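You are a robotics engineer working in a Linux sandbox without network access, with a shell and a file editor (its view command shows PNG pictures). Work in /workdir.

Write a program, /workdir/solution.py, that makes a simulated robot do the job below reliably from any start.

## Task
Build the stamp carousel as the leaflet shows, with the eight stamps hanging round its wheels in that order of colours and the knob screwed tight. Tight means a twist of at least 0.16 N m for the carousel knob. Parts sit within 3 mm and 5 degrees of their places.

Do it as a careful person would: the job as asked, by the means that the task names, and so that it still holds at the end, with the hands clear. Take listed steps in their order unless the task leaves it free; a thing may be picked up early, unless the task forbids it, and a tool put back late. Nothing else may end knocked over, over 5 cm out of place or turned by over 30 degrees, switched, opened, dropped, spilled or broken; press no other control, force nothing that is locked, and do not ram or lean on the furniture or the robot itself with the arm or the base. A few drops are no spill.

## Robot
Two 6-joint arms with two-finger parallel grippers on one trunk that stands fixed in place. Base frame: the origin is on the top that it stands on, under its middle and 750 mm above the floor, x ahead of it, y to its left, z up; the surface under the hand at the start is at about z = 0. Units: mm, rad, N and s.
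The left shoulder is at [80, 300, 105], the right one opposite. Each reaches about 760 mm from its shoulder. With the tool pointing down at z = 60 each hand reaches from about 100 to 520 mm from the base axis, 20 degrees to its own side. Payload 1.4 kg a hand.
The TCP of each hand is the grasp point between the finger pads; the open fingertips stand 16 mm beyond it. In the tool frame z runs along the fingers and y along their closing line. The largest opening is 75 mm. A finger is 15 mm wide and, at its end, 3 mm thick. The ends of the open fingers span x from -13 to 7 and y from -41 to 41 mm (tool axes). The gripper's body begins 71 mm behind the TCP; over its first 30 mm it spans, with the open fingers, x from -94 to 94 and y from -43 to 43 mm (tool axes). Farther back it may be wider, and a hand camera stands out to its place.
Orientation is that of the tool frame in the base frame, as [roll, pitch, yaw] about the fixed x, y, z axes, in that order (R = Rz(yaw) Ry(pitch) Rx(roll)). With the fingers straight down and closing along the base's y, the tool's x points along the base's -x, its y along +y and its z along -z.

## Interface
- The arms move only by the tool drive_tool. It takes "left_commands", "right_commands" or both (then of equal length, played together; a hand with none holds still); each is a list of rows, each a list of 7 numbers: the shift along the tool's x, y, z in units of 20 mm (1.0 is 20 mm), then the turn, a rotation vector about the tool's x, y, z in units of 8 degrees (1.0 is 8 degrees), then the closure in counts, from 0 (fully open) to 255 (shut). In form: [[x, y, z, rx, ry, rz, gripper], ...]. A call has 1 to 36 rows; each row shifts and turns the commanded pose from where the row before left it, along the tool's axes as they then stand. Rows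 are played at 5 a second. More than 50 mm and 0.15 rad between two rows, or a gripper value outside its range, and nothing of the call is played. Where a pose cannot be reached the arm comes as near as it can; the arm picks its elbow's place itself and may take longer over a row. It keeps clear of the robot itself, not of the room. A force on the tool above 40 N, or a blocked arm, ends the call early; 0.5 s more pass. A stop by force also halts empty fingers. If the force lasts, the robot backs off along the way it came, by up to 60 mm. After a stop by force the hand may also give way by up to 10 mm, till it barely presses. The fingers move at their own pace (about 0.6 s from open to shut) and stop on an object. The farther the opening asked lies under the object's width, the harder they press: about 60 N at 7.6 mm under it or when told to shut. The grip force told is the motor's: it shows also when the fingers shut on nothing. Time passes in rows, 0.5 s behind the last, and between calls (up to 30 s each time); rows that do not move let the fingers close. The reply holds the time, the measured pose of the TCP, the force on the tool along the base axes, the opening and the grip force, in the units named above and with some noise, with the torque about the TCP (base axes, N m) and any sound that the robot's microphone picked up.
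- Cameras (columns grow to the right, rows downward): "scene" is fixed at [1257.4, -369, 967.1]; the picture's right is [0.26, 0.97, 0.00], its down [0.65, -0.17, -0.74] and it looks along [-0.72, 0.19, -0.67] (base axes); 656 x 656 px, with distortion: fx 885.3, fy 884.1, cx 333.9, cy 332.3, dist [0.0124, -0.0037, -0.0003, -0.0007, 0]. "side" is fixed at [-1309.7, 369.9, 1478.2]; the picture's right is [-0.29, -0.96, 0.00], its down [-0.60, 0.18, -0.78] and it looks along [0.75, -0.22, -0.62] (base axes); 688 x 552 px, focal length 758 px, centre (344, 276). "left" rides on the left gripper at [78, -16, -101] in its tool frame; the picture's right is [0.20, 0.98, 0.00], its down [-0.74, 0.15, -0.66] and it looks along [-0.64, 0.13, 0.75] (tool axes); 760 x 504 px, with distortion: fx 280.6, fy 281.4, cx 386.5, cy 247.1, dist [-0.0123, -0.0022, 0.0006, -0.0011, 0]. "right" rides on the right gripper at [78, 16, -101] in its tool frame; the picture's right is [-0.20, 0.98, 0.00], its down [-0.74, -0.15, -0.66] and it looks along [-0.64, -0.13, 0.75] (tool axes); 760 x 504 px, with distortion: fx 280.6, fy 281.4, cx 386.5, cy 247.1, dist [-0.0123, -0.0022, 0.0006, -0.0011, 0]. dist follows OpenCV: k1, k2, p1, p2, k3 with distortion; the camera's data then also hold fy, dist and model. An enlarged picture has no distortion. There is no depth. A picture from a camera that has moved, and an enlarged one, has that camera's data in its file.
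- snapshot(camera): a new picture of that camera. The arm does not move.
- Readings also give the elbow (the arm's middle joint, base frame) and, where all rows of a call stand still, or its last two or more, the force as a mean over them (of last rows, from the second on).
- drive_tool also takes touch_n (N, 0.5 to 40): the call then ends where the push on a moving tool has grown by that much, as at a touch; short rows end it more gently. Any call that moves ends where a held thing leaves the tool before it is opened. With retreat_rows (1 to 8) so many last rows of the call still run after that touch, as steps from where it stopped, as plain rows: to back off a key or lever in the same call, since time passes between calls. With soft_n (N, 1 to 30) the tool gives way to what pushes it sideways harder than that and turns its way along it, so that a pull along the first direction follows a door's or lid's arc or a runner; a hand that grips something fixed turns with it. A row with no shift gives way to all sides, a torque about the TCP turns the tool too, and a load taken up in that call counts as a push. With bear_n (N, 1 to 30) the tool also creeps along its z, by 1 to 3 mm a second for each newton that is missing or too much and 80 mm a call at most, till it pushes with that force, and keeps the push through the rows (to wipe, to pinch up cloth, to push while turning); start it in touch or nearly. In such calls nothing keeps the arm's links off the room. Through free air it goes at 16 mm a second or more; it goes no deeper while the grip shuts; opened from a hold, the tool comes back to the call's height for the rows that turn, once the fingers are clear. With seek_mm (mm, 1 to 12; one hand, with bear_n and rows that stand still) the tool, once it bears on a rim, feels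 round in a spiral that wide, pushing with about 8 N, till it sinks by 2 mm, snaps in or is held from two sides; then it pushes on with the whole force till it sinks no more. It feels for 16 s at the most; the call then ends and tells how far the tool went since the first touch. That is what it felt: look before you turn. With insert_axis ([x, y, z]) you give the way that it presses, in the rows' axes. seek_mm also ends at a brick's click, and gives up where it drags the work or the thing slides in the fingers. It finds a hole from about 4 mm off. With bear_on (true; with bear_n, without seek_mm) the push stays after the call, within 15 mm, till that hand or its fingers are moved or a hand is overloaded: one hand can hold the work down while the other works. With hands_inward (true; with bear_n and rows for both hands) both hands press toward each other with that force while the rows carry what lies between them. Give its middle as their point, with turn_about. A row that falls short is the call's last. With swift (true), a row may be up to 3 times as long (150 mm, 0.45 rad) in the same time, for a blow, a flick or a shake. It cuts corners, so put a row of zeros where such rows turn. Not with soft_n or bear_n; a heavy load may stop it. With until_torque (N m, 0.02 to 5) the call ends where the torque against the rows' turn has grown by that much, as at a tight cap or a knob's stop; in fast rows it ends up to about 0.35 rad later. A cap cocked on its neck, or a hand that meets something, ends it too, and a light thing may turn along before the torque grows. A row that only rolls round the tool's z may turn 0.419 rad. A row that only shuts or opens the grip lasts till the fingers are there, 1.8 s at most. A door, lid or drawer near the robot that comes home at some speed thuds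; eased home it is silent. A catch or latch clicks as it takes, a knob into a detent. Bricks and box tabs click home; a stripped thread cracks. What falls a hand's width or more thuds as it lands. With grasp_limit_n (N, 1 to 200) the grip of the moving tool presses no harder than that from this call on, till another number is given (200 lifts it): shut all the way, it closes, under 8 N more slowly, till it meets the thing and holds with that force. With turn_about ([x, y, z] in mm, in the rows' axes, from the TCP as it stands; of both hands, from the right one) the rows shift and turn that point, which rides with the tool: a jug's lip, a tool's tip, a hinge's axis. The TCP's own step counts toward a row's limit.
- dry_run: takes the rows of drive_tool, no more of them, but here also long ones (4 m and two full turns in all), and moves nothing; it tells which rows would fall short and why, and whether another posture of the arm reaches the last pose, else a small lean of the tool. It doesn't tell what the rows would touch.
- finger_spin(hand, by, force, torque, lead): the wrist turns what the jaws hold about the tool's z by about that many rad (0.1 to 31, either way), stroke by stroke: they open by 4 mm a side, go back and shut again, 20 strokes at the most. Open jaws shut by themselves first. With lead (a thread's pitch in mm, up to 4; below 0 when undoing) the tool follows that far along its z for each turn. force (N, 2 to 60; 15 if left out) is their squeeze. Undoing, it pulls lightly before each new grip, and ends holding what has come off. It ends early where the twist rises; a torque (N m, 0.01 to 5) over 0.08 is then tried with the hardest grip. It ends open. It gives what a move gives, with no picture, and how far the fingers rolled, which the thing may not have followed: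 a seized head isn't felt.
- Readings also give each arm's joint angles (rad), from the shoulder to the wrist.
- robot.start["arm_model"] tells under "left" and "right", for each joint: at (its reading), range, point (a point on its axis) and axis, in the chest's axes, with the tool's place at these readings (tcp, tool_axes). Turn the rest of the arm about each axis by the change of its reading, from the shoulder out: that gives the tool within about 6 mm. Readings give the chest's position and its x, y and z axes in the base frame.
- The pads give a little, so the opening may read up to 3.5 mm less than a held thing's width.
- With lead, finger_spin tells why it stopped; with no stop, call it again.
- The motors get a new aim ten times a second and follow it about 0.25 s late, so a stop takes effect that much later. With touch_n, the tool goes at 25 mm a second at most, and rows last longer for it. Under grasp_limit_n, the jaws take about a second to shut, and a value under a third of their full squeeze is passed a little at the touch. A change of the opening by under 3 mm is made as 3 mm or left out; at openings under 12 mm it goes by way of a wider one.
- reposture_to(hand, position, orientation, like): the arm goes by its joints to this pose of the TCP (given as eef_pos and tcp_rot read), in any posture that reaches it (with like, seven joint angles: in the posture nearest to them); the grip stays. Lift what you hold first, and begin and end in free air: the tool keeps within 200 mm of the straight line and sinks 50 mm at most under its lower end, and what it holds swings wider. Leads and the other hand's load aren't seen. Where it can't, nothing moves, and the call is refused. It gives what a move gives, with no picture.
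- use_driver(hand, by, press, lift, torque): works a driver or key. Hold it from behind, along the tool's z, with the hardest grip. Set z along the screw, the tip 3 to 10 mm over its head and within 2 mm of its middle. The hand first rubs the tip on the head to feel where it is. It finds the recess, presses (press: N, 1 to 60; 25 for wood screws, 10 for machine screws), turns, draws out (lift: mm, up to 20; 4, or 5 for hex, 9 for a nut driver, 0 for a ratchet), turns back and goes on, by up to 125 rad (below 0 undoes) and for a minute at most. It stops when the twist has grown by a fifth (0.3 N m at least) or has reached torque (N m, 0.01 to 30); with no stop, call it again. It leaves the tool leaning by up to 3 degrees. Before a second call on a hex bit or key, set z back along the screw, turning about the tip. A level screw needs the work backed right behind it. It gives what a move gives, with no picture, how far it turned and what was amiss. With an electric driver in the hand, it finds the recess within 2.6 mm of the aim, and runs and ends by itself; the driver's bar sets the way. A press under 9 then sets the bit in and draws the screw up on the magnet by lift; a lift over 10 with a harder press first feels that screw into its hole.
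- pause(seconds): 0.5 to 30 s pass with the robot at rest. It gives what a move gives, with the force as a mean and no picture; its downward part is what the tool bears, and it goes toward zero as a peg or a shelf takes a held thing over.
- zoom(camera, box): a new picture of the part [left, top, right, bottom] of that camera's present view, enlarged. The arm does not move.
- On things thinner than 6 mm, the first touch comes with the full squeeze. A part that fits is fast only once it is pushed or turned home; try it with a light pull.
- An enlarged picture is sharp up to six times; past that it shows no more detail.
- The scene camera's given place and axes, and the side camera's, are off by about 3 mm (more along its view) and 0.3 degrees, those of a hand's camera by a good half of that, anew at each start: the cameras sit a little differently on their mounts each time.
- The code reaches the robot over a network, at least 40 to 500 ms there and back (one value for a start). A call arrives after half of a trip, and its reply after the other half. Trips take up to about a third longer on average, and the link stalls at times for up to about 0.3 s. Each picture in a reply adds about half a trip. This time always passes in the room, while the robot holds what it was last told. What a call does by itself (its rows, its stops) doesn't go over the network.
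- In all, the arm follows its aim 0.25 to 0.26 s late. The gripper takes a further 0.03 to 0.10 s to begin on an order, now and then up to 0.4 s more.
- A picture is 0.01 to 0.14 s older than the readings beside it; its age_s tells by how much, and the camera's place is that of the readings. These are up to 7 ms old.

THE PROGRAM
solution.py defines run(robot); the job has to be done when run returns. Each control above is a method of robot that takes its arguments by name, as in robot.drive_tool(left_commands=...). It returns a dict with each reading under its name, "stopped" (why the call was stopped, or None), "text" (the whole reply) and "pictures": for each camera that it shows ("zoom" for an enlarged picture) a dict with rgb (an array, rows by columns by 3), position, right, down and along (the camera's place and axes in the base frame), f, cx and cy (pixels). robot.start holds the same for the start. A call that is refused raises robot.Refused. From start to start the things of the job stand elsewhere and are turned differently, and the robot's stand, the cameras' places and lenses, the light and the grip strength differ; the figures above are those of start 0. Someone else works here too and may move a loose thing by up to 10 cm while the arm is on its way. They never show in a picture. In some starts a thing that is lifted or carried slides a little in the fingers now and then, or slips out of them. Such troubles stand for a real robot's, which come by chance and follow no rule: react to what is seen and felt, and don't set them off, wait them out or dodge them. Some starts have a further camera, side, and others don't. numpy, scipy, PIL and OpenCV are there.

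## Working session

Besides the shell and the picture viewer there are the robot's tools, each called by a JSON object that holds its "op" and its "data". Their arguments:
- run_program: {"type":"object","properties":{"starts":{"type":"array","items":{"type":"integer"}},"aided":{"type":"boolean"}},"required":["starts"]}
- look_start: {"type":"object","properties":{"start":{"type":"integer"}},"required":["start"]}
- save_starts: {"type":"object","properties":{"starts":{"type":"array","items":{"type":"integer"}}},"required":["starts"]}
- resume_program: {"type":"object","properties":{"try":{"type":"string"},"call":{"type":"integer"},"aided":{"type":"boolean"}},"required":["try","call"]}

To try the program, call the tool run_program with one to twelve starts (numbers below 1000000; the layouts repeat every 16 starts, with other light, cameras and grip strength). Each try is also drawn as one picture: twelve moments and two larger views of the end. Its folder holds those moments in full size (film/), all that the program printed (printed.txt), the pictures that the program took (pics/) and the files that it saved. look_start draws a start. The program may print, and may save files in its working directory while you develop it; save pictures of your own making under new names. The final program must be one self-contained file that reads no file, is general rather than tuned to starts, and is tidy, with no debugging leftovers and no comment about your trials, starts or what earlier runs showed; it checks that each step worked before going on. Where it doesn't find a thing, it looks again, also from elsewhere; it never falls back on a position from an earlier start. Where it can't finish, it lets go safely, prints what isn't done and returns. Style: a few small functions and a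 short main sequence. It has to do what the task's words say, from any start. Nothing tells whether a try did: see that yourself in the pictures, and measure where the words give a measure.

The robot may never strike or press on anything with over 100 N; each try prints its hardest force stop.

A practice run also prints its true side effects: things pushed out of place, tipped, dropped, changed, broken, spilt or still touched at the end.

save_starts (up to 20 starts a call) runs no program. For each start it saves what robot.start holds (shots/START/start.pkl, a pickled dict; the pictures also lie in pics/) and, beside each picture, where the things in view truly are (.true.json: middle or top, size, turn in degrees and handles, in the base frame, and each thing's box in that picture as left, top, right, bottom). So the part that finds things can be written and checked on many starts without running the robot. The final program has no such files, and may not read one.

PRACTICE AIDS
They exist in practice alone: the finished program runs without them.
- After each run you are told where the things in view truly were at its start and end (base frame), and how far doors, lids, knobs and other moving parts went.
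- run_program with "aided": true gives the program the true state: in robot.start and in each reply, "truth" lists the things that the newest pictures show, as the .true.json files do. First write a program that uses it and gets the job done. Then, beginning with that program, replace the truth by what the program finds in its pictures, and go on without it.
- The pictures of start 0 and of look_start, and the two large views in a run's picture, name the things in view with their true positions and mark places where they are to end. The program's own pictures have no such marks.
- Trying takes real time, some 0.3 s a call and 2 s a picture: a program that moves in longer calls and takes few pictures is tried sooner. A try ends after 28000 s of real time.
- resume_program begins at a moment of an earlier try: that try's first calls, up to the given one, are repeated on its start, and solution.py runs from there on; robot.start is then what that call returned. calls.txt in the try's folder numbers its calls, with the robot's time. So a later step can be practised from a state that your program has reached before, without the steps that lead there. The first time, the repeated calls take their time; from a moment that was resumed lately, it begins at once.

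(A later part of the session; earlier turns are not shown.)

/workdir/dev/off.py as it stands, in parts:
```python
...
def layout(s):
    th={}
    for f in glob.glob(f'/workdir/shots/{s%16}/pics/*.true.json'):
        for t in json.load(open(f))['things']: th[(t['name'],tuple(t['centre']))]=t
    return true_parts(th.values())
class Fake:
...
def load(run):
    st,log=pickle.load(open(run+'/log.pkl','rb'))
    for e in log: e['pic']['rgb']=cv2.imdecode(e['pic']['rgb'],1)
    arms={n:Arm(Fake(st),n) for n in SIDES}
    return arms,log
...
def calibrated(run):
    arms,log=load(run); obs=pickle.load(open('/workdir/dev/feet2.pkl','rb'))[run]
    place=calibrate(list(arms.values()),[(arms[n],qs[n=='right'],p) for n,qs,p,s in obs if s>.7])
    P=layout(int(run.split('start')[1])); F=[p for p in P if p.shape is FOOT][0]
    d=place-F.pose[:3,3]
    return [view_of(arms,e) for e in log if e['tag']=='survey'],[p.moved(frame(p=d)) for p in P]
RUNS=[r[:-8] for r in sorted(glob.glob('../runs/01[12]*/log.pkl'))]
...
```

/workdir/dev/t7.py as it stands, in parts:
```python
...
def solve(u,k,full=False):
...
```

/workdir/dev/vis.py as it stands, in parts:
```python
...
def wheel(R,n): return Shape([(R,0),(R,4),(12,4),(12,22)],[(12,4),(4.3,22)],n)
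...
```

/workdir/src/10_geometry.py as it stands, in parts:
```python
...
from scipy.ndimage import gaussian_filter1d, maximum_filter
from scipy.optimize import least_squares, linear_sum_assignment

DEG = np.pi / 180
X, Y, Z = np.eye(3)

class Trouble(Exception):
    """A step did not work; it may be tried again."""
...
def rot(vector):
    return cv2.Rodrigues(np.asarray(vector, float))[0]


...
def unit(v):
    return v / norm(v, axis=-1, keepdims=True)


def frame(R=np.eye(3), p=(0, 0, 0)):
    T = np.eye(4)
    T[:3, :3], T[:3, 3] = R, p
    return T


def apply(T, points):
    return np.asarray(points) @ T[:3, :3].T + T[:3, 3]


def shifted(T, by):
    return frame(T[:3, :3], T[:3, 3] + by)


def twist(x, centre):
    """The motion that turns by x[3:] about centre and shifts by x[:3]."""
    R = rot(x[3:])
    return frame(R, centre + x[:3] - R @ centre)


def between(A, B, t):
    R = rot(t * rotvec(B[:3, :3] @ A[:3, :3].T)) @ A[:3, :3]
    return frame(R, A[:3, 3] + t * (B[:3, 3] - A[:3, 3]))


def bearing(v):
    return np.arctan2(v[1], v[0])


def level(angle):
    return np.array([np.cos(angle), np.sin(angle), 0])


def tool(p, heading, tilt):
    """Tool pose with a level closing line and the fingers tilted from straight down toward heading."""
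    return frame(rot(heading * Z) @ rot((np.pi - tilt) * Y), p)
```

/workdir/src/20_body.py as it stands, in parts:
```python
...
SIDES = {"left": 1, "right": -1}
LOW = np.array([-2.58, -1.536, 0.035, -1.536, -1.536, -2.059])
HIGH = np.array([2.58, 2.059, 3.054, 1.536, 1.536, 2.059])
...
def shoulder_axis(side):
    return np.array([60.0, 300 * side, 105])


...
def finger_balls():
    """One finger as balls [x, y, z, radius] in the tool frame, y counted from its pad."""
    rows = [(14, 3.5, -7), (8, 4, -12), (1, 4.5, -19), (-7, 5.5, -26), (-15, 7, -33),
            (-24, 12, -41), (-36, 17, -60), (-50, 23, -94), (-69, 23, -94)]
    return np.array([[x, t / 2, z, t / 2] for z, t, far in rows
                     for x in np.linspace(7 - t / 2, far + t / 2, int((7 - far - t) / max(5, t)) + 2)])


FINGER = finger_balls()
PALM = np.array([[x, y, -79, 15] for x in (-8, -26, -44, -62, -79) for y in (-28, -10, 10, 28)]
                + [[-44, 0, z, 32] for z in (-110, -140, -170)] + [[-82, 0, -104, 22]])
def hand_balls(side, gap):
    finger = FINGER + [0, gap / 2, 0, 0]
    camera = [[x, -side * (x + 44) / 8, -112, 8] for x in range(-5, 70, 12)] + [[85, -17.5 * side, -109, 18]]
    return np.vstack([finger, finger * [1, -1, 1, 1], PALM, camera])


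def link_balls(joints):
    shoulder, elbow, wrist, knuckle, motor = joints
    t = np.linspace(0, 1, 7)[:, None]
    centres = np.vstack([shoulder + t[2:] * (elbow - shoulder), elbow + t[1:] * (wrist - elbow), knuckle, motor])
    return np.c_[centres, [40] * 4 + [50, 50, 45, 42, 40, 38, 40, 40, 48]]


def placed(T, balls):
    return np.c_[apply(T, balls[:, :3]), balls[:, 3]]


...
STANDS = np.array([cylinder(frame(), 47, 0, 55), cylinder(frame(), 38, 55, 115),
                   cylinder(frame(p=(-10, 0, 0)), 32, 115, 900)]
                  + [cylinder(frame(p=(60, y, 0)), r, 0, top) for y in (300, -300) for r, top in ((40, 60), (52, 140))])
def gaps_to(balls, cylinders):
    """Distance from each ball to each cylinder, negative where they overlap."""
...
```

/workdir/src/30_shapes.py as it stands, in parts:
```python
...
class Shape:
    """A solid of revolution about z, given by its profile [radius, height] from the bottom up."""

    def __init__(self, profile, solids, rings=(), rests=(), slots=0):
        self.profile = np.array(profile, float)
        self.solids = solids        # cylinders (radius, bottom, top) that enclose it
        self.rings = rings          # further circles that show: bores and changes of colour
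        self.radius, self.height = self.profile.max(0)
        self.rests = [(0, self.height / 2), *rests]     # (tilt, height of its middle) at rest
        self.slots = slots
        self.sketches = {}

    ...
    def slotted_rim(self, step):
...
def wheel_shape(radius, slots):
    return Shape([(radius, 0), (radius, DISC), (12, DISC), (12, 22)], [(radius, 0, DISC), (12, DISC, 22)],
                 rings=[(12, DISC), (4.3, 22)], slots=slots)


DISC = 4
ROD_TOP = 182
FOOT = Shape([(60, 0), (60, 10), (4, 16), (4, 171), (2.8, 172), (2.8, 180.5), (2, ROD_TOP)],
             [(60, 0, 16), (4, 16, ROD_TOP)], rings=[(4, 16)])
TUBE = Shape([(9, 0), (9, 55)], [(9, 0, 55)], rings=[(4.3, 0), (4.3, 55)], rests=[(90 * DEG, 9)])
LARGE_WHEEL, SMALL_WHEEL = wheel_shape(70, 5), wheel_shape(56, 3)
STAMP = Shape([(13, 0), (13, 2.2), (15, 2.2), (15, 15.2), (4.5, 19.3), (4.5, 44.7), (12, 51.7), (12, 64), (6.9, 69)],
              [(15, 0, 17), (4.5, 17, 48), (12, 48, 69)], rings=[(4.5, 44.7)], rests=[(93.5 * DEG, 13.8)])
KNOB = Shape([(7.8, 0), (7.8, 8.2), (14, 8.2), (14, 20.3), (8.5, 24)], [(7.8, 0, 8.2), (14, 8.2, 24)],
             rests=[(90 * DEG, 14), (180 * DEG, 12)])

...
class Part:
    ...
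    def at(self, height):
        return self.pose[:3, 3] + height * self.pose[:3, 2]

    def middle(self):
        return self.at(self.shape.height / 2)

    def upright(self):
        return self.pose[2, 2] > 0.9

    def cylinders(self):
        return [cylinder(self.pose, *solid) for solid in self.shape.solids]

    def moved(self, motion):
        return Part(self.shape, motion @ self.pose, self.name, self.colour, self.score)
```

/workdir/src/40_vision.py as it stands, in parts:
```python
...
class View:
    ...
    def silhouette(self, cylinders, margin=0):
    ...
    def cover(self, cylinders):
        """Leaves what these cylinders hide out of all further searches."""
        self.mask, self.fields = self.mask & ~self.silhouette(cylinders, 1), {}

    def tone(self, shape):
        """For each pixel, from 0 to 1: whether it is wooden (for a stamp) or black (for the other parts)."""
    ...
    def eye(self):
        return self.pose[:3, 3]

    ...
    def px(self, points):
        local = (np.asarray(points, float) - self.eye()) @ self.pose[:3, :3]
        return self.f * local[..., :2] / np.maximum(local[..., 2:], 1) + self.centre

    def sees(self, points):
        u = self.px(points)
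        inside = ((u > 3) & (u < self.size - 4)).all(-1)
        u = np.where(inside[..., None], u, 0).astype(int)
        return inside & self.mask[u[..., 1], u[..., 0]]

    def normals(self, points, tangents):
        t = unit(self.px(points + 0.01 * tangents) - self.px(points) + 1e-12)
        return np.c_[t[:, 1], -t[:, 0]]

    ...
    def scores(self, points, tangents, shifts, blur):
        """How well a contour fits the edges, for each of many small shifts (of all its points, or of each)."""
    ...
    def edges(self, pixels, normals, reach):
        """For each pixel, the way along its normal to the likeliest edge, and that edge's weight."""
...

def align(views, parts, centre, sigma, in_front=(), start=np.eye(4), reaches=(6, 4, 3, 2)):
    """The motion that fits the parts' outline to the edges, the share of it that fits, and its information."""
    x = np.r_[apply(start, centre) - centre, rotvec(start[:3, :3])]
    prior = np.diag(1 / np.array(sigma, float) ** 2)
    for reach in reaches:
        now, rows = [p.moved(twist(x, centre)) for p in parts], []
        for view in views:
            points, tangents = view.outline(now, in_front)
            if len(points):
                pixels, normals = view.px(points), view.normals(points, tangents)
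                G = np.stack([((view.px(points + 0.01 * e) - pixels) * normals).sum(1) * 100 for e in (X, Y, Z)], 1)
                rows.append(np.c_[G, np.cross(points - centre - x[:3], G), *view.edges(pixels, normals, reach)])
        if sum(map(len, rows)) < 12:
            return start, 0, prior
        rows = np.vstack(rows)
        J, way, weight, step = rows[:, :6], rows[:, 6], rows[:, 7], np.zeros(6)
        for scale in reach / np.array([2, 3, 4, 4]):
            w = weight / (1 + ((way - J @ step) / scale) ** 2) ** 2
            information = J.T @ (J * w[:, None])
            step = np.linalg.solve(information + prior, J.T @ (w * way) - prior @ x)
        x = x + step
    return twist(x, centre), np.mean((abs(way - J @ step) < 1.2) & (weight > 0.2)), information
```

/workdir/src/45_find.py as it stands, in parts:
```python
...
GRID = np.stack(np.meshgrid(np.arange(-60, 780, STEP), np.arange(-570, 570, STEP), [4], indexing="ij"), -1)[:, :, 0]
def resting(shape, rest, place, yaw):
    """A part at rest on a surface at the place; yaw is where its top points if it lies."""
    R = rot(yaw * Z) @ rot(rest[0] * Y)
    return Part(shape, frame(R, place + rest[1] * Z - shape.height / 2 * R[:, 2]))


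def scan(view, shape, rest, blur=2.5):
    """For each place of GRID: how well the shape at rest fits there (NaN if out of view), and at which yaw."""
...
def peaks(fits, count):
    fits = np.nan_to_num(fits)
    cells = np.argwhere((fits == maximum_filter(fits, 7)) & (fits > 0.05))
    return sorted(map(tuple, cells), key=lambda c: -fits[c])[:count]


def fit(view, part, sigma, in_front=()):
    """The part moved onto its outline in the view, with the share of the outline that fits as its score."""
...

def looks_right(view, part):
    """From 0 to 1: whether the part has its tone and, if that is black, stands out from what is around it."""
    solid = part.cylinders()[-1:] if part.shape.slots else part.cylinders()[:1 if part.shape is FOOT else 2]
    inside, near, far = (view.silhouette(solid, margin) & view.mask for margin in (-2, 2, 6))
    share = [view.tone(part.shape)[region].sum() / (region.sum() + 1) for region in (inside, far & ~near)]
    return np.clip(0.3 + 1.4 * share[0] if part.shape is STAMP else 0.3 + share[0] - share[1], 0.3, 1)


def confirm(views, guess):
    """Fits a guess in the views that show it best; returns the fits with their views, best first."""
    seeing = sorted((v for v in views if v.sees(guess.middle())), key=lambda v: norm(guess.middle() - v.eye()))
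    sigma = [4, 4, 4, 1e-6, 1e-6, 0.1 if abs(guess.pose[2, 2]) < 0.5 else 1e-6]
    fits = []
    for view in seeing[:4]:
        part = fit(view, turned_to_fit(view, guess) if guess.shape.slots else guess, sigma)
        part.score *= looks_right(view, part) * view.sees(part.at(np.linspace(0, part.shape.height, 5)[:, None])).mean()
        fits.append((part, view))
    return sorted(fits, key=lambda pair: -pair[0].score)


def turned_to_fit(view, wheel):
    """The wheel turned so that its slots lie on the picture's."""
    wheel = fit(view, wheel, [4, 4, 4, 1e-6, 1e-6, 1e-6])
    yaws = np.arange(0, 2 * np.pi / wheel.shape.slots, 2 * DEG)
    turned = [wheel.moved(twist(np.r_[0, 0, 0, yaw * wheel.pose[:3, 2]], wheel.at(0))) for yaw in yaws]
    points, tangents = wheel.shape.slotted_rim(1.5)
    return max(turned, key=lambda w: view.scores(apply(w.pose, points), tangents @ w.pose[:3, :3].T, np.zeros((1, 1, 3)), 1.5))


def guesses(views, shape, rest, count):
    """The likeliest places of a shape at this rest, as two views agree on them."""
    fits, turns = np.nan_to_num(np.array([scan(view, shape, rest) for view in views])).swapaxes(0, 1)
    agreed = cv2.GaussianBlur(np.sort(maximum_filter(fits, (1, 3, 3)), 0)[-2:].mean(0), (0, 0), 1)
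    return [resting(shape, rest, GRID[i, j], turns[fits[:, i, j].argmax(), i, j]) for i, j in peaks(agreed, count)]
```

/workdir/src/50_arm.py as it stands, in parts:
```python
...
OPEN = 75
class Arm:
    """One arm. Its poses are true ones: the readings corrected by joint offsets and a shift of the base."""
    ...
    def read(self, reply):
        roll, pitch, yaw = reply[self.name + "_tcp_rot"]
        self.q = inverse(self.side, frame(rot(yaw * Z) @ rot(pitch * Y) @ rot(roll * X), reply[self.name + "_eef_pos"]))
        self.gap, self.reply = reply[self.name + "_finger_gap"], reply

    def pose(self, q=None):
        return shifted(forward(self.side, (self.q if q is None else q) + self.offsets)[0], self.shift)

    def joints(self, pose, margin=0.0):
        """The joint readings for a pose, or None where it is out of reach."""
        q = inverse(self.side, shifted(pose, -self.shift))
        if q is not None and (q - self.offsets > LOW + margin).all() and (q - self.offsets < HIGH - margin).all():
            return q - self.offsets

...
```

View /tmp/m.jpg

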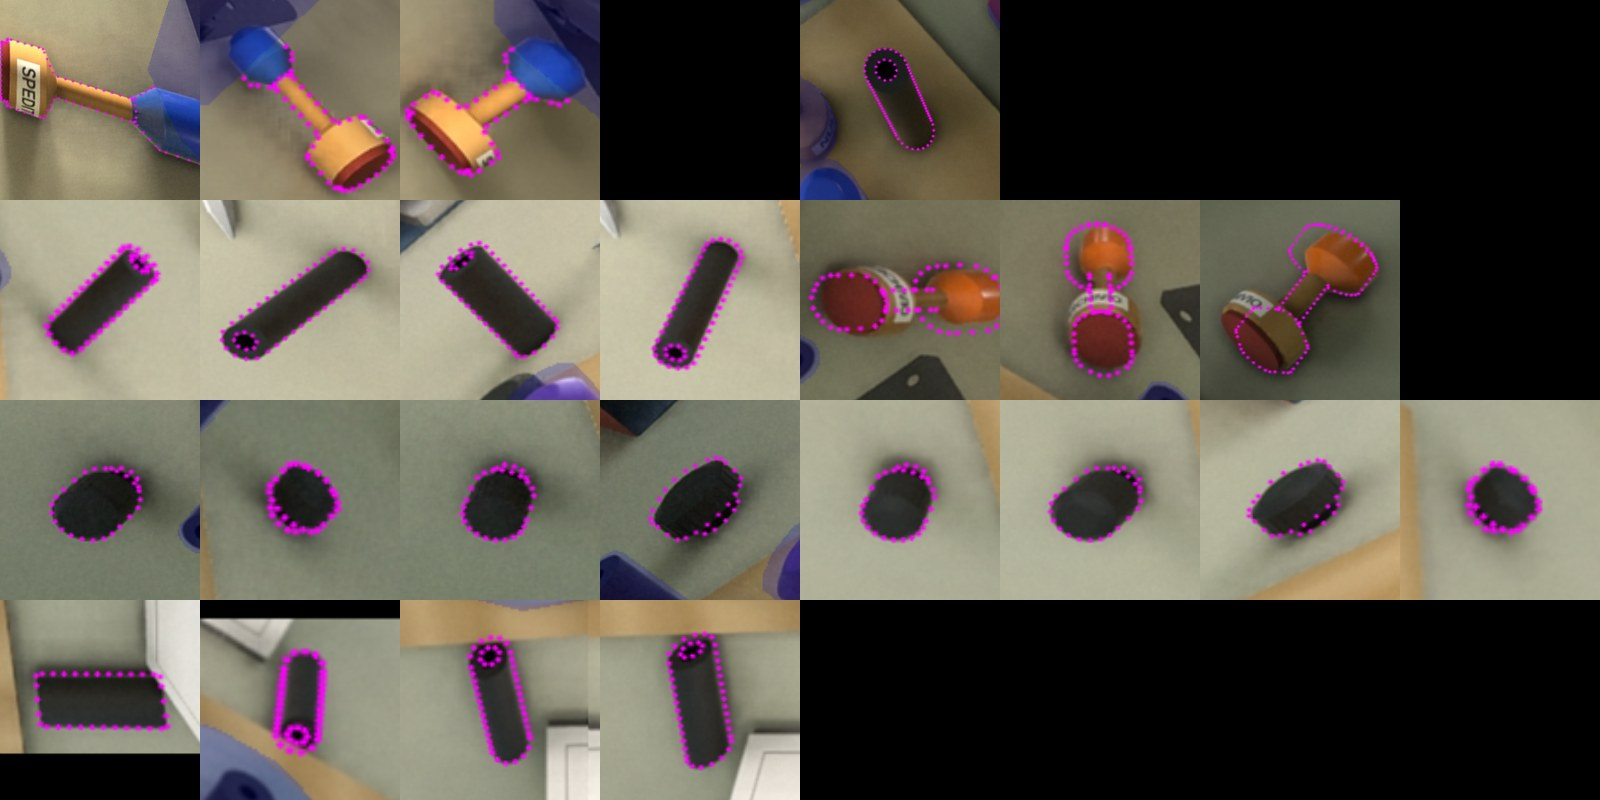

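```bash
cd /workdir/dev && cat > t12.py <<'E'
from off import *
for run in RUNS:
    views,P=calibrated(run); R={}
    for v in views:
        for p in P:
            if p.shape in(TUBE,STAMP) and p.upright() and v.sees(p.at(np.array([[0],[55]]))).all():
                f=fit(v,p,[4,4,4,1e-6,1e-6,1e-6])
                if f.score<.5: continue
                # put at true distance
                r=f.middle()-v.eye(); f=f.moved(frame(p=unit(r)*(norm(p.middle()-v.eye())-norm(r))))
                side=unit(np.cross(r,Z))*(9 if p.shape is TUBE else 4.5); hs=np.linspace(24,40,8)[:,None]
                keep=v.image
                for g in (.5,1,1.5,2.2):
                    v.image=((v.rgb.astype(np.float32)+6)/128)**g*128
                    w=[]
                    for s in (1,-1):
                        pts=f.at(hs)+s*side; n=v.normals(pts,np.tile(Z,(8,1))); n*=np.sign(((v.px(pts+s*side*.01)-v.px(pts))*n).sum(1))[:,None]
                        w.append(np.median(v.edges(v.px(pts),n,2.5)[0]))
                    R.setdefault((p.shape is TUBE,g),[]).append(np.mean(w))
                v.image=keep
    print(run[8:],np.array([np.median(R[k]) for k in sorted(R)]))
E
timeout 560 python3 t12.py
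```

```text
011_start0 [-0.39 -0.28 -0.3  -0.34 -0.46 -0.4  -0.35 -0.28]
012_start1178 [-0.31 -0.34 -0.32 -0.5  -0.49 -0.42 -0.32 -0.21]
012_start1404 [-0.29 -0.31 -0.46 -0.49 -0.56 -0.78 -0.9  -0.83]
012_start161 [-0.22 -0.19 -0.22 -0.23 -0.25 -0.21 -0.18 -0.16]
012_start1630 [-0.14 -0.16 -0.21 -0.24 -0.44 -0.36 -0.28 -0.17]
012_start1743 [-0.35 -0.32 -0.33 -0.3  -0.62 -0.49 -0.4  -0.29]
012_start274 [-0.32 -0.35 -0.35 -0.33 -0.68 -0.56 -0.45 -0.3 ]
012_start726 [-0.35 -0.31 -0.28 -0.23 -0.39 -0.33 -0.29 -0.25]
012_start839 [-0.41 -0.35 -0.3  -0.31 -0.63 -0.49 -0.35 -0.19]
012_start952 [-0.28 -0.24 -0.32 -0.32 -0.54 -0.46 -0.38 -0.29]
```

```bash
cd /workdir && python3 - <<'E'
s=open('src/40_vision.py').read()
old=s[s.index("                pixels, normals = view.px(points), view.normals(points, tangents)"):]
new='''                pixels, normals = view.px(points), view.normals(points, tangents)
                slack = 1 + 0.15 * view.f / norm(points - view.eye(), axis=1).mean()
                G = np.stack([((view.px(points + 0.01 * e) - pixels) * normals).sum(1) * 100 for e in (X, Y, Z)], 1) / slack
                way, weight = view.edges(pixels, normals, reach * slack)
                rows.append(np.c_[G, np.cross(points - centre - x[:3], G), way / slack, weight])
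        if sum(map(len, rows)) < 12:
            return start, 0, prior
        rows = np.vstack(rows)
        J, way, weight, step = rows[:, :6], rows[:, 6], rows[:, 7], np.zeros(6)
        for scale in np.maximum(reach / np.array([1.5, 2, 3, 3]), 1.2):
            w = weight / (1 + ((way - J @ step) / scale) ** 2) ** 2
            information = J.T @ (J * w[:, None])
            step = np.linalg.solve(information + prior, J.T @ (w * way) - prior @ x)
        x = x + step
    return twist(x, centre), np.mean((abs(way - J @ step) < 1) & (weight > 0.2)), information
'''
s=s.replace(old,new).replace("reaches=(6, 4, 3, 2)","reaches=(5, 3, 2, 2)")
open('src/40_vision.py','w').write(s)
s=open('src/45_find.py').read()
s=s[:s.index("def looks_right(")]+'''def looks_right(view, part):
    """From 0 to 1: whether the part has its tone and, if that is black, stands out from what is around it."""
    solid = part.cylinders()[-1:] if part.shape.slots else part.cylinders()[:1 if part.shape is FOOT else 2]
    inside, near, far = (view.silhouette(solid, margin) & view.mask for margin in (-2, 2, 6))
    share = [view.tone(part.shape)[region].sum() / (region.sum() + 1) for region in (inside, far & ~near)]
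    return np.clip(0.3 + 1.4 * share[0] if part.shape is STAMP else 0.4 + share[0] - share[1], 0.3, 1)


def turned_to_fit(view, wheel, in_front=()):
    """The wheel turned so that its slots lie on the picture's."""
    yaws = np.arange(-180, 180, 2 * wheel.shape.slots) * DEG / wheel.shape.slots
    turned = [wheel.moved(twist(np.r_[0, 0, 0, yaw * wheel.pose[:3, 2]], wheel.at(0))) for yaw in yaws]
    points, tangents = wheel.shape.slotted_rim(1.5)
    return max(turned, key=lambda w: view.scores(apply(w.pose, points), tangents @ w.pose[:3, :3].T, np.zeros((1, 1, 3)), 2))


def fit_resting(view, guess, spread, in_front=()):
    """Fits a part that stands or lies on a level surface, and rates the fit."""
    sigma = [spread] * 3 + [1e-6, 1e-6, 0.1 if guess.lying() else 1e-6]
    part = fit(view, guess, sigma, in_front)
    if guess.shape.slots:
        part = fit(view, turned_to_fit(view, part), [1, 1, 1, 1e-6, 1e-6, 0.02], in_front)
    in_sight = view.sees(part.at(np.linspace(0, part.shape.height, 7)[:, None])).mean()
    part.score *= looks_right(view, part) * min(1, in_sight + 0.3)
    return part


def guesses(views, shape, rest, count):
    """The likeliest places of a shape at this rest, as two views agree on them."""
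    fits, turns = np.nan_to_num(np.array([scan(view, shape, rest) for view in views])).swapaxes(0, 1)
    agreed = cv2.GaussianBlur(np.sort(maximum_filter(fits, (1, 3, 3)), 0)[-2:].mean(0), (0, 0), 1)
    found = []
    for i, j in peaks(agreed, count):
        yaw = turns[fits[:, i, j].argmax(), i, j]
        ends = (0, np.pi) if 1 < rest[0] < 2 and shape is not TUBE else (0,)
        found += [resting(shape, rest, GRID[i, j], yaw + end) for end in ends]
    return found


def confirm(views, guess):
    """The guess placed and rated by the nearest views that show it, and its fits in those that agree."""
    seeing = sorted((v for v in views if v.sees(guess.middle())), key=lambda v: norm(guess.middle() - v.eye()))
    fits = sorted(((fit_resting(v, guess, 4), v) for v in seeing[:4]), key=lambda pair: -pair[0].score)
    if not fits:
        return guess, []
    best = fits[0][0]
    score = 0.6 * best.score + 0.4 * (fits[1][0].score if len(fits) > 1 else 0.4)
    fits = [(part, view) for part, view in fits if part.score >= 0.7 * best.score]
    weights, places = [np.diag([0.01, 0.01, 1])], [guess.middle()]
    for part, view in fits:
        ray = unit(part.middle() - view.eye())
        weights.append(np.eye(3) - 0.97 * np.outer(ray, ray))
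        places.append(part.middle())
    middle = np.linalg.solve(sum(weights), sum(w @ p for w, p in zip(weights, places)))
    colour = np.median([view.colour(part.at(59), 6) / (view.colour(part.at(30), 2).mean() + 1) for part, view in fits], axis=0)
    return Part(guess.shape, shifted(best.pose, middle - best.middle()), colour=colour, score=score), fits


def find_parts(views, shape, count):
    """Up to count parts of the shape, which are then covered in the views."""
    found, doubtful = [], []

    def accept(candidates, least):
        for part, fits in sorted(candidates, key=lambda c: -c[0].score):
            if len(found) < count and part.score > least and all(norm(part.middle() - p.middle()) > 22 for p in found):
                found.append(part)
                for fitted, view in fits:
                    view.cover(fitted.cylinders())

    for rest in shape.rests:
        if len(found) < count:
            candidates = [confirm(views, g) for g in guesses(views, shape, rest, count - len(found) + 5)]
            debug("candidates", shape.height, rest, np.array([c[0].score for c in candidates]))  # DEBUG
            accept(candidates, 0.8)
            doubtful += candidates
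    accept(doubtful, 0.6)
    return found
'''
open('src/45_find.py','w').write(s)
s=open('src/30_shapes.py').read()
s=s.replace('''    def cylinders(self):''','''    def lying(self):
        return abs(self.pose[2, 2]) < 0.7

    def cylinders(self):''')
open('src/30_shapes.py','w').write(s)
E
cd dev && cat > t10.py <<'E'
from off import *
C=[]
def debug(*a):
    if a[0]=='candidates': global last; last=np.sort(np.r_[last,a[3]])[::-1]
for run in RUNS[int(sys.argv[1])::2]:
    views,P=calibrated(run); t=time.time(); s=run[8:]
    for v in views: v.cover([p for p in P if p.shape is FOOT][0].cylinders())
    for sh,n in ((LARGE_WHEEL,1),(SMALL_WHEEL,1),(STAMP,8),(TUBE,2),(KNOB,1)):
        T=[p for p in P if p.shape is sh]; s+=' |'; last=[]
        for f in find_parts(views,sh,n):
            p=min(T,key=lambda p:norm(p.middle()-f.middle())); a=np.arccos(np.clip(p.pose[:3,2]@f.pose[:3,2],-1,1))/DEG
            if sh.slots: a=((bearing(f.pose[:,0])-bearing(p.pose[:,0]))*sh.slots/DEG+180)%360/sh.slots-180/sh.slots
            s+=f" {f.score*100:.0f}:{norm(p.middle()-f.middle()):.0f}"+(f"({a:.0f}d)" if abs(a)>1 else '')
            if sh is STAMP: C.append((run,p.name,f.colour))
        s+=f" ~{last[n]*100:.0f}"
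    print(s,round(time.time()-t),flush=True)
pickle.dump(C,open('/tmp/col%s.pkl'%sys.argv[1],'wb'))
E
(timeout 560 python3 t10.py 0 > /tmp/o0 2>&1 &) ; timeout 560 python3 t10.py 1 ; sleep 12; cat /tmp/o0; python3 - <<'E'
import pickle,numpy as np
np.set_printoptions(precision=2,suppress=True)
C=pickle.load(open('/tmp/col0.pkl','rb'))+pickle.load(open('/tmp/col1.pkl','rb'))
for n in sorted({c[1] for c in C}):
    A=np.array([c[2] for c in C if c[1]==n]); ch=A/A.sum(1)[:,None]; print(n,len(A),np.median(A,0),ch.mean(0),ch.std(0),A.mean(1).min().round(2),A.mean(1).max().round(2))
E
```

```text
Traceback (most recent call last):
  File "/workdir/dev/t10.py", line 15, in <module>
    s+=f" ~{last[n]*100:.0f}"
            ~~~~^^^
IndexError: list index out of rangeTraceback (most recent call last):
  File "/workdir/dev/t10.py", line 15, in <module>
    s+=f" ~{last[n]*100:.0f}"
            ~~~~^^^
IndexError: list index out of range
Traceback (most recent call last):
  File "<stdin>", line 3, in <module>
FileNotFoundError: [Errno 2] No such file or directory: '/tmp/col0.pkl'
```

```bash
cd /workdir/dev && sed -i 's/^def debug(\*a):/def debug(*a,**k):/; s/last\[n\]\*100/np.r_[last,[0]*9][n]*100/' t10.py && cat > /tmp/col.py <<'E'
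import pickle,numpy as np
np.set_printoptions(precision=2,suppress=True)
C=pickle.load(open('/tmp/col0.pkl','rb'))+pickle.load(open('/tmp/col1.pkl','rb'))
for n in sorted({c[1] for c in C}):
    A=np.array([c[2] for c in C if c[1]==n]); ch=A/A.sum(1)[:,None]; print(n,len(A),np.median(A,0),ch.mean(0),ch.std(0),A.mean(1).min().round(2),A.mean(1).max().round(2))
E
sed -i 's/^from off import \*/from off import *\nimport off/; s/^for run in RUNS/off.debug=debug\nfor run in RUNS/' t10.py
(timeout 560 python3 t10.py 0 > /tmp/o0 2>&1 &) ; timeout 560 python3 t10.py 1 ; sleep 12; cat /tmp/o0; python3 /tmp/col.py
```

```text
012_start1178 | 96:5 ~21 | 93:7(1d) ~22 | 95:6 95:5 92:8 89:6 88:5 88:8 86:9 77:5(6d) ~59 | 100:7 95:9 ~35 | 99:7 ~44 27
012_start161 | 92:5 ~23 | 71:5 ~24 | 96:3 93:5 93:4 93:6 92:5 87:4 81:6 86:5 ~54 | 100:6 100:4 ~37 | 100:6 ~56 28
012_start1743 | 94:5 ~27 | 95:2 ~26 | 94:4 93:6 93:5 91:7 90:4 90:4 88:3 81:6(5d) ~52 | 100:2 66:6 ~43 | 99:7 ~39 30
012_start726 | 96:4 ~23 | 94:4 ~23 | 96:1 95:5 94:5 94:1 93:5 92:6 90:1 87:2 ~38 | 100:6 92:1 ~30 | 99:6 ~76 26
012_start952 | 94:6 ~24 | 97:3(1d) ~22 | 93:3 92:4 91:5 90:3 90:7 88:7 82:1 86:6(172d) ~51 | 100:7 90:3 ~37 | 85:9 ~54 28
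011_start0 | 98:6 ~29 | 96:2 ~28 | 95:4 94:8 94:7 92:4 92:5 89:3 83:7 87:2(171d) ~43 | 100:3 100:7 ~41 | 99:6 ~49 27
012_start1404 | 95:4 ~17 | 95:5 ~18 | 93:5 92:3 89:7 88:6 87:4 81:7 79:5(172d) 75:5 ~52 | 97:7 81:8 ~31 | 100:7 ~52 28
012_start1630 | 97:4 ~29 | 94:3 ~30 | 93:6 93:4 90:5 88:2 86:3 85:3 84:3(5d) 84:4(2d) ~58 | 100:3 100:6 ~42 | 99:6 ~56 28
012_start274 | 98:1 ~19 | 90:3 ~23 | 94:1 93:6 92:1 92:3 91:2 91:5 87:5 84:0 ~38 | 88:2 66:3 ~43 | 95:6 ~45 22
012_start839 | 93:5 ~25 | 95:5 ~23 | 93:8 92:6 89:4 88:8 86:9 79:7 79:7 72:4(1d) ~44 | 98:6 88:7 ~35 | 100:7 ~45 30
black 10 [0.39 0.4  0.36] [0.34 0.35 0.31] [0.01 0.01 0.02] 0.33 0.56
blue 10 [0.49 0.81 1.41] [0.17 0.3  0.53] [0.01 0.   0.01] 0.63 1.04
green 10 [0.49 1.4  0.73] [0.18 0.54 0.28] [0.02 0.01 0.01] 0.61 1.03
orange 10 [1.89 0.97 0.31] [0.59 0.3  0.11] [0.02 0.01 0.02] 0.77 1.27
purple 10 [0.98 0.68 1.32] [0.34 0.23 0.43] [0.01 0.01 0.01] 0.75 1.15
red 10 [1.77 0.52 0.41] [0.66 0.19 0.15] [0.02 0.01 0.01] 0.66 0.94
white 10 [1.9  1.83 1.69] [0.35 0.34 0.31] [0.02 0.   0.02] 1.07 2.02
yellow 10 [1.79 1.46 0.25] [0.51 0.42 0.07] [0.02 0.02 0.02] 0.91 1.37
```

```bash
cd /workdir
python3 - <<'E'
s=open('/workdir/src/30_shapes.py').read()
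s=s.replace('''    def __init__(self, profile, solids, rings=(), rests=(), slots=0):
        self.profile = np.array(profile, float)
        self.solids = solids        # cylinders (radius, bottom, top) that enclose it
''','''    def __init__(self, profile, solids, holds=(), rings=(), rests=(), slots=0):
        self.profile = np.array(profile, float)
        self.solids = solids        # cylinders (radius, bottom, top) that enclose it
        self.holds = holds          # (height, width, place on the pads): to fit it, and to hand it over
''')
s=s.replace('''                 rings=[(12, DISC), (4.3, 22)], slots=slots)''','''                 [(17, 24, PAD)], rings=[(12, DISC), (4.3, 22)], slots=slots)''')
s=s.replace('''DISC = 4
''','''PAD, PAD_CORNER = (0, 0, 8), (3, 0, 12)
DISC = 4
''')
s=s.replace('''TUBE = Shape([(9, 0), (9, 55)], [(9, 0, 55)], rings=[(4.3, 0), (4.3, 55)], rests=[(90 * DEG, 9)])''','''TUBE = Shape([(9, 0), (9, 55)], [(9, 0, 55)], [(45, 18, PAD), (10, 18, (0, 0, 11))],
             rings=[(4.3, 0), (4.3, 55)], rests=[(90 * DEG, 9)])''')
s=s.replace('''(12, 48, 69)], rings=[(4.5, 44.7)], rests''','''(12, 48, 69)], [(59, 24, PAD), (9, 30, PAD)],
              rings=[(4.5, 44.7)], rests''')
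s=s.replace('''             rests=[(90 * DEG, 14), (180 * DEG, 12)])''','''             [(16, 28, PAD), (2.5, 15.6, PAD_CORNER)], rests=[(180 * DEG, 12), (90 * DEG, 14)])''')
s=s.replace('''    def moved(self, motion):''','''    def balls(self):
        """Balls that roughly fill it."""
        rows = []
        for radius, bottom, top in self.shape.solids:
            if radius > 20:
                rows += [[*(radius - 5) * level(a)[:2], top / 2, 5] for a in np.arange(24) * np.pi / 12]
            else:
                rows += [[0, 0, h, radius] for h in np.linspace(bottom + radius / 2, top - radius / 2, 4)]
        return placed(self.pose, np.array(rows))

    def moved(self, motion):''')
open('/workdir/src/30_shapes.py','w').write(s)
s=open('/workdir/src/10_geometry.py').read()
s=s.replace('''def between(A, B, t):''','''def spun(T, angle):
    """The pose turned about its own z."""
    return T @ frame(rot(angle * Z))


def backed(T, way):
    """The pose drawn back along its own z."""
    return shifted(T, -way * T[:3, 2])


def between(A, B, t):''')
s=s.replace("from scipy.optimize import least_squares, linear_sum_assignment\n","from scipy.optimize import least_squares, linear_sum_assignment\nfrom scipy.spatial import ConvexHull\nfrom scipy.spatial.distance import cdist\n")
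open('/workdir/src/10_geometry.py','w').write(s)
E
cat > src/60_plan.py <<'E'
# ---------------------------------------------------------------- planning

HOME = np.array([-35, -25, 95, 82, 0, 0]) * DEG
BOARD = 8           # height of the boards that the parts stand on
STAND_OFF = 80      # how far behind a grasp the hand begins its approach
SPARE = 8           # room between each open finger and the part


def mirrored(q, side):
    return q * [side, 1, 1, 1, side, side]


class Cell:
    """What stands where: the arms, the parts on the carousel (its foot first) and the loose ones."""

    def __init__(self, robot):
        self.arms = [Arm(robot, name) for name in SIDES]
        self.arms[0].other, self.arms[1].other = self.arms[::-1]
        self.built, self.loose, self.visited = [], [], [[60, 340], [60, -340], [-30, 0]]

    def note_places(self):
        """Widens the work area to all parts; outside it stand the leaflet and other unknown things."""
        self.visited += [part.middle()[:2] + min(part.shape.radius, 40) * level(a)[:2]
                         for part in self.built + self.loose for a in np.arange(8) * np.pi / 4]


class Space:
    """The free space of one arm, with the other arm in a given posture."""

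    def __init__(self, cell, arm, without=(), other_at=None):
        self.arm = arm
        self.blocks = np.vstack([STANDS, *(p.cylinders() for p in cell.built + cell.loose if p not in without)])
        self.other = arm.other.balls(*(other_at or (arm.other.q, arm.other.gap)))
        self.sides = ConvexHull(cell.visited).equations

    def room(self, q, gap, held=None, floor=BOARD):
        """The least distance from the arm and what it holds to anything else."""
        balls = self.arm.balls(q, gap)
        if held is not None:
            balls = np.vstack([balls, held.moved(self.arm.pose(q)).balls()])
        low = balls[:, 2] - balls[:, 3]
        outside = (balls[:, :2] @ self.sides[:, :2].T + self.sides[:, 2]).max(1) + balls[:, 3]
        from_shoulder = norm(balls[:, :2] - shoulder_axis(self.arm.side)[:2], axis=1) + balls[:, 3]
        known = np.maximum(35 + 0.4 * low - outside, np.minimum(low - 130, 310 - from_shoulder))
        fingers = 2 * len(FINGER)
        rooms = [known.min(), gaps_to(balls, self.blocks).min(), 3 * (low[:fingers].min() - floor) + 3, low[fingers:].min() - 16,
                 (cdist(balls[:, :3], self.other[:, :3]) - balls[:, 3:] - self.other[:, 3]).min()]
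        self.why = np.argmin(rooms)  # DEBUG
        return min(rooms)

    def cost(self, stops, floor=BOARD):
        """How awkward it is to pass through the stops (pose, gap, held); infinite where it can't be done."""
        postures = []
        for pose, _, _ in stops:
            postures.append(self.arm.joints(pose, 0.02))
            if postures[-1] is None:
                return np.inf
        postures = np.array(postures)
        room = np.inf
        for q, (_, gap, held) in zip(postures, stops):
            room = min(room, self.room(q, gap, held, floor))
            if room < 2:
                return np.inf
        slack = min((postures - LOW).min(), (HIGH - postures).min(), (postures[:, 2].min() - 0.2) / 4)
        self.least = room, slack  # DEBUG
        return 100 / min(room, 30) + 0.4 / min(slack, 0.3) + (postures[:, 4:] ** 2).sum(1).max()

    def route(self, goal, gap, held=None):
        """Postures that lead to the goal with the most room, drawing the arm in on the way as far as it helps."""
        start, options = self.arm.aim, []
        for share_out, share_in in product((0, 0.3, 0.6, 1), repeat=2):
            vias = [q + share * (np.r_[q[0], HOME[1:]] - q) for q, share in ((start, share_out), (goal, share_in)) if share]
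            stops = [start, *vias, goal]
            path = np.vstack([np.linspace(a, b, int(abs(b - a).max() / 0.06) + 2)[1:] for a, b in zip(stops, stops[1:])])
            near_end = np.minimum(abs(path - start).max(1), abs(path - goal).max(1))
            room = min(self.room(q, gap, held) + max(0, 20 - 80 * d) for q, d in zip(path, near_end))
            options.append((min(room, 35) - 0.05 * len(path), room, stops[1:]))
            if room >= 35:
                break
        _, room, stops = max(options, key=lambda o: o[0])
        debug("route", self.arm.name, len(stops), room)  # DEBUG
        if room < 8:
            raise Trouble("no free way for the arm")
        return stops


@dataclass
class Grasp:
    """How a hand takes a part: at which of its holds, tilted from its axis and turned about it."""
    arm: Arm
    hold: tuple
    tilt: float
    turn: float = 0
    cost: float = 0

    def pose(self, part):
        height, _, on_pads = self.hold
        return spun(part.pose, self.turn) @ tool(height * Z, 0, self.tilt) @ frame(p=np.negative(on_pads))

    def held(self, part):
        return part.moved(inv(self.pose(part)))

    def width(self):
        return self.hold[1]

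    def opening(self):
        return self.hold[1] + 2 * SPARE

    def stops(self, part):
        return [(backed(self.pose(part), way), self.opening(), None) for way in (0, 25, 50, STAND_OFF)]

    def fits(self, part):
        """Whether the shut fingers keep off the part's wider pieces."""
        wider = [c for c in self.held(part).cylinders() if c[6] > self.width() / 2 + 1]
        return not wider or gaps_to(hand_balls(self.arm.side, self.width()), np.array(wider)).min() > 0.5


def lift_poses(pose):
    return [shifted(pose, 15 * Z), shifted(pose, 35 * Z), backed(shifted(pose, 75 * Z), 40)]


def table_grasps(cell, part, hold, tilts):
    """The grasps with a level closing line by which an arm can lift the part, cheapest first."""
    turns = np.arange(0, 360, 10) * DEG
    if part.lying():
        turns = bearing(part.pose[2]) + np.array([0, np.pi])
    floor = part.middle()[2] - min(part.shape.rests, key=lambda r: abs(np.cos(r[0]) - part.pose[2, 2]))[1]
    found = []
    for arm in cell.arms:
        space = Space(cell, arm, [part], (arm.other.perch, OPEN))
        for tilt in tilts:
            for turn in turns if Grasp(arm, hold, tilt).fits(part) else ():
                grasp = Grasp(arm, hold, tilt, turn)
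                lifts = [(pose, grasp.width(), grasp.held(part)) for pose in lift_poses(grasp.pose(part))[1:]]
                grasp.cost = space.cost(grasp.stops(part) + lifts, floor)
                found += [grasp] * bool(np.isfinite(grasp.cost))
    return sorted(found, key=lambda g: g.cost)


def cheapest(options):
    """The (cost, ...) with the least cost, or None if none can be done."""
    return min((o for o in options if np.isfinite(o[0])), key=lambda o: o[0], default=None)


class OnRod:
    """The place of a part that goes over the rod and comes to rest at a height."""
    tilts = np.arange(15, 61, 5) * DEG

    def __init__(self, cell, height):
        self.cell, self.height = cell, height

    def at(self, height):
        return backed(self.cell.built[0].pose, -height)

    def seat(self):
        return self.at(self.height)

    def plan(self, grasp, held):
        """(cost, turn about the rod, height at which to let go) for a part held so."""
        space = Space(self.cell, grasp.arm, self.cell.built[:1], (grasp.arm.other.perch, OPEN))
        rod = np.array(self.cell.built[0].cylinders())
        release = self.height
        while release < ROD_TOP and gaps_to(placed(self.at(release) @ inv(held.pose), PALM), rod).min() < 4:
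            release += 2

        def cost(turn):
            poses = [spun(self.at(h), turn) @ inv(held.pose) for h in (ROD_TOP + 25, ROD_TOP, release)]
            return space.cost([(poses[0], grasp.width(), held), (poses[1], grasp.width(), None), (poses[2], grasp.opening(), None),
                               (backed(poses[2], STAND_OFF), grasp.opening(), None)]) + (release - self.height) / 8

        return cheapest((cost(turn), turn, release) for turn in np.arange(0, 360, 10) * DEG)


class InSlot:
    """The place of a stamp in one of a wheel's slots."""
    tilts = np.arange(0, 51, 10) * DEG

    def __init__(self, cell, wheel, slot):
        self.cell, self.wheel, self.slot = cell, wheel, slot

    def at(self, out, up):
        mouth = spun(self.wheel.pose, 2 * np.pi * self.slot / self.wheel.shape.slots)
        return mouth @ frame(p=(self.wheel.shape.radius - 18 + out, 0, DISC - 46.4 + up))

    def seat(self):
        return self.at(0, 0)

    def plan(self, grasp, held):
        """(cost, turn about the stamp's axis) for a stamp held so."""
        space = Space(self.cell, grasp.arm, (), (grasp.arm.other.perch, OPEN))

        def cost(turn):
            poses = [spun(self.at(*way), turn) @ inv(held.pose) for way in ((0, 8), (15, 8), (30, 8), (50, 15))]
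            return space.cost([(poses[0], grasp.width() + 10, None), *((pose, grasp.width(), None) for pose in poses[1:3]),
                               (poses[3], grasp.width(), held), *((backed(poses[0], way), grasp.width() + 10, None) for way in (30, 60))])

        return cheapest((cost(turn), turn) for turn in np.arange(0, 360, 10) * DEG)


def direct_plan(cell, part, place):
    """(cost, grasp) by which one arm takes the part from the table to its place."""
    if not part.upright():
        return None
    best = {}
    for grasp in table_grasps(cell, part, part.shape.holds[0], place.tilts):
        best.setdefault((grasp.arm.name, grasp.tilt), grasp)
    plans = [(grasp, place.plan(grasp, grasp.held(part))) for grasp in best.values()]
    return cheapest((grasp.cost + plan[0], grasp) for grasp, plan in plans if plan)


def perch_for(arm, foot):
    """A drawn-in posture from which the arm's camera watches the carousel."""
    way = foot.at(0) - shoulder_axis(arm.side)
    out = min(170, norm(way[:2]) - 220)
    for more, height in product(range(0, 30, 3), (280, 310)):
        tilt = np.arctan2(norm(way[:2]) - out, height) + more * DEG
        q = arm.joints(tool(shoulder_axis(arm.side) * [1, 1, 0] + out * level(bearing(way)) + height * Z, bearing(way), tilt), 0.05)
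        if q is not None:
            return q
    return mirrored(HOME, arm.side)
E
sed -i 's/for x in np.linspace(7 - t/for x in np.linspace(7 - t/; s/t\[2:\] \* (elbow - shoulder)/t[4:] * (elbow - shoulder)/; s/\[40\] \* 4 + \[50, 50/[40, 40, 50, 50/' src/20_body.py
cd dev && cat > p1.py <<'E'
from off import *
import off
st=pickle.load(open('../shots/0/start.pkl','rb'))
def mk(s):
    c=Cell(Fake(st)); P=layout(s); c.built=[p for p in P if p.shape is FOOT]; c.loose=[p for p in P if p.shape is not FOOT]; c.note_places()
    for a in c.arms: a.perch=a.q=a.aim=perch_for(a,c.built[0])
    return c
def show(p): return 'NONE' if p is None else f"{p[1].arm.name[0]}{p[1].tilt/DEG:.0f}:{p[1].cost:.0f}+{p[0]-p[1].cost:.0f}"
if __name__=='__main__':
  for s in range(int(sys.argv[1]),16,2):
    c=mk(s); t=time.time(); out=f"{s} "+str([(a.perch/DEG).round().astype(int).tolist()[:4] for a in c.arms])
    for sh,h in ((TUBE,16),(LARGE_WHEEL,71),(TUBE,93),(SMALL_WHEEL,148),(KNOB,178)):
        pl=OnRod(c,h); opts=[(direct_plan(c,p,pl),p) for p in c.loose if p.shape is sh]
        out+=' | '+' '.join(show(o) for o,p in opts)
        p=min(opts,key=lambda o:o[0][0] if o[0] else 1e9)[1]; c.loose.remove(p); p.pose=pl.seat(); c.built.append(p)
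        if sh is SMALL_WHEEL: c.loose=[p for p in c.loose if p.shape is not STAMP]
    print(out,round(time.time()-t),flush=True)
E
(timeout 560 python3 p1.py 0 > /tmp/o0 2>&1 &) ; timeout 560 python3 p1.py 1 ; sleep 8; cat /tmp/o0
```

```text
1 [[-55, -41, 101, 74], [41, -43, 97, 85]] | r55:7+5 r55:7+5 | r35:6+7 | r50:6+5 | r35:6+9 | r40:8+7 5
3 [[-51, -40, 100, 75], [42, -36, 95, 83]] | l50:8+7 r40:6+9 | l35:6+8 | l35:6+6 | r40:6+9 | r40:6+7 6
5 [[-47, -41, 101, 74], [40, -37, 97, 79]] | l55:11+5 r50:6+7 | l35:7+8 | r35:9+5 | r40:6+9 | r40:6+7 7
7 [[-50, -35, 95, 81], [49, -34, 95, 81]] | l40:10+9 r55:8+5 | l35:7+7 | l40:10+5 | r35:6+9 | r35:6+7 6
9 [[-35, -52, 100, 84], [58, -44, 104, 71]] | l35:9+10 r45:9+9 | l30:7+7 | l35:9+5 | r40:6+9 | r40:6+8 5
11 [[-21, -52, 100, 85], [58, -50, 109, 66]] | l35:13+10 r55:8+7 | l30:7+7 | l35:13+5 | l40:6+9 | l40:7+7 5
13 [[-57, -40, 100, 75], [42, -48, 99, 85]] | r40:8+9 r55:8+5 | r35:6+7 | r40:8+5 | r40:6+9 | r40:12+7 5
15 [[-52, -40, 100, 75], [41, -38, 95, 84]] | l40:7+9 r50:9+7 | l35:6+8 | l40:7+5 | r40:6+9 | r40:6+7 5
0 [[-49, -40, 100, 75], [42, -34, 95, 81]] | l55:10+5 r55:7+5 | l35:7+8 | l45:9+5 | r40:6+9 | r40:6+7 6
2 [[-48, -42, 102, 74], [39, -35, 96, 80]] | r50:11+7 NONE | r35:7+7 | NONE | r40:6+9 | r45:25+7 3
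4 [[-35, -25, 95, 82], [64, -43, 103, 72]] | l40:9+9 l30:9+11 | l30:7+7 | l30:9+5 | l40:6+9 | l45:28+7 6
6 [[-50, -41, 101, 75], [41, -35, 95, 82]] | r45:6+8 r40:6+9 | l35:7+8 | r35:6+5 | r40:6+9 | NONE 5
8 [[-48, -41, 101, 74], [40, -35, 96, 80]] | l50:9+7 r55:8+5 | r35:7+7 | l50:9+5 | r40:6+9 | r45:24+7 5
10 [[-24, -43, 97, 85], [55, -49, 108, 67]] | l50:8+7 l40:6+9 | l30:7+7 | l40:8+5 | l35:6+9 | l40:7+7 6
12 [[-47, -35, 96, 80], [48, -37, 97, 79]] | l30:31+11 r35:8+10 | l30:7+7 | l30:31+6 | r40:6+9 | r40:8+7 4
14 [[-48, -39, 99, 76], [43, -35, 95, 80]] | l55:8+5 r50:10+7 | r35:6+7 | r50:10+5 | r40:6+9 | r40:6+7 5
```

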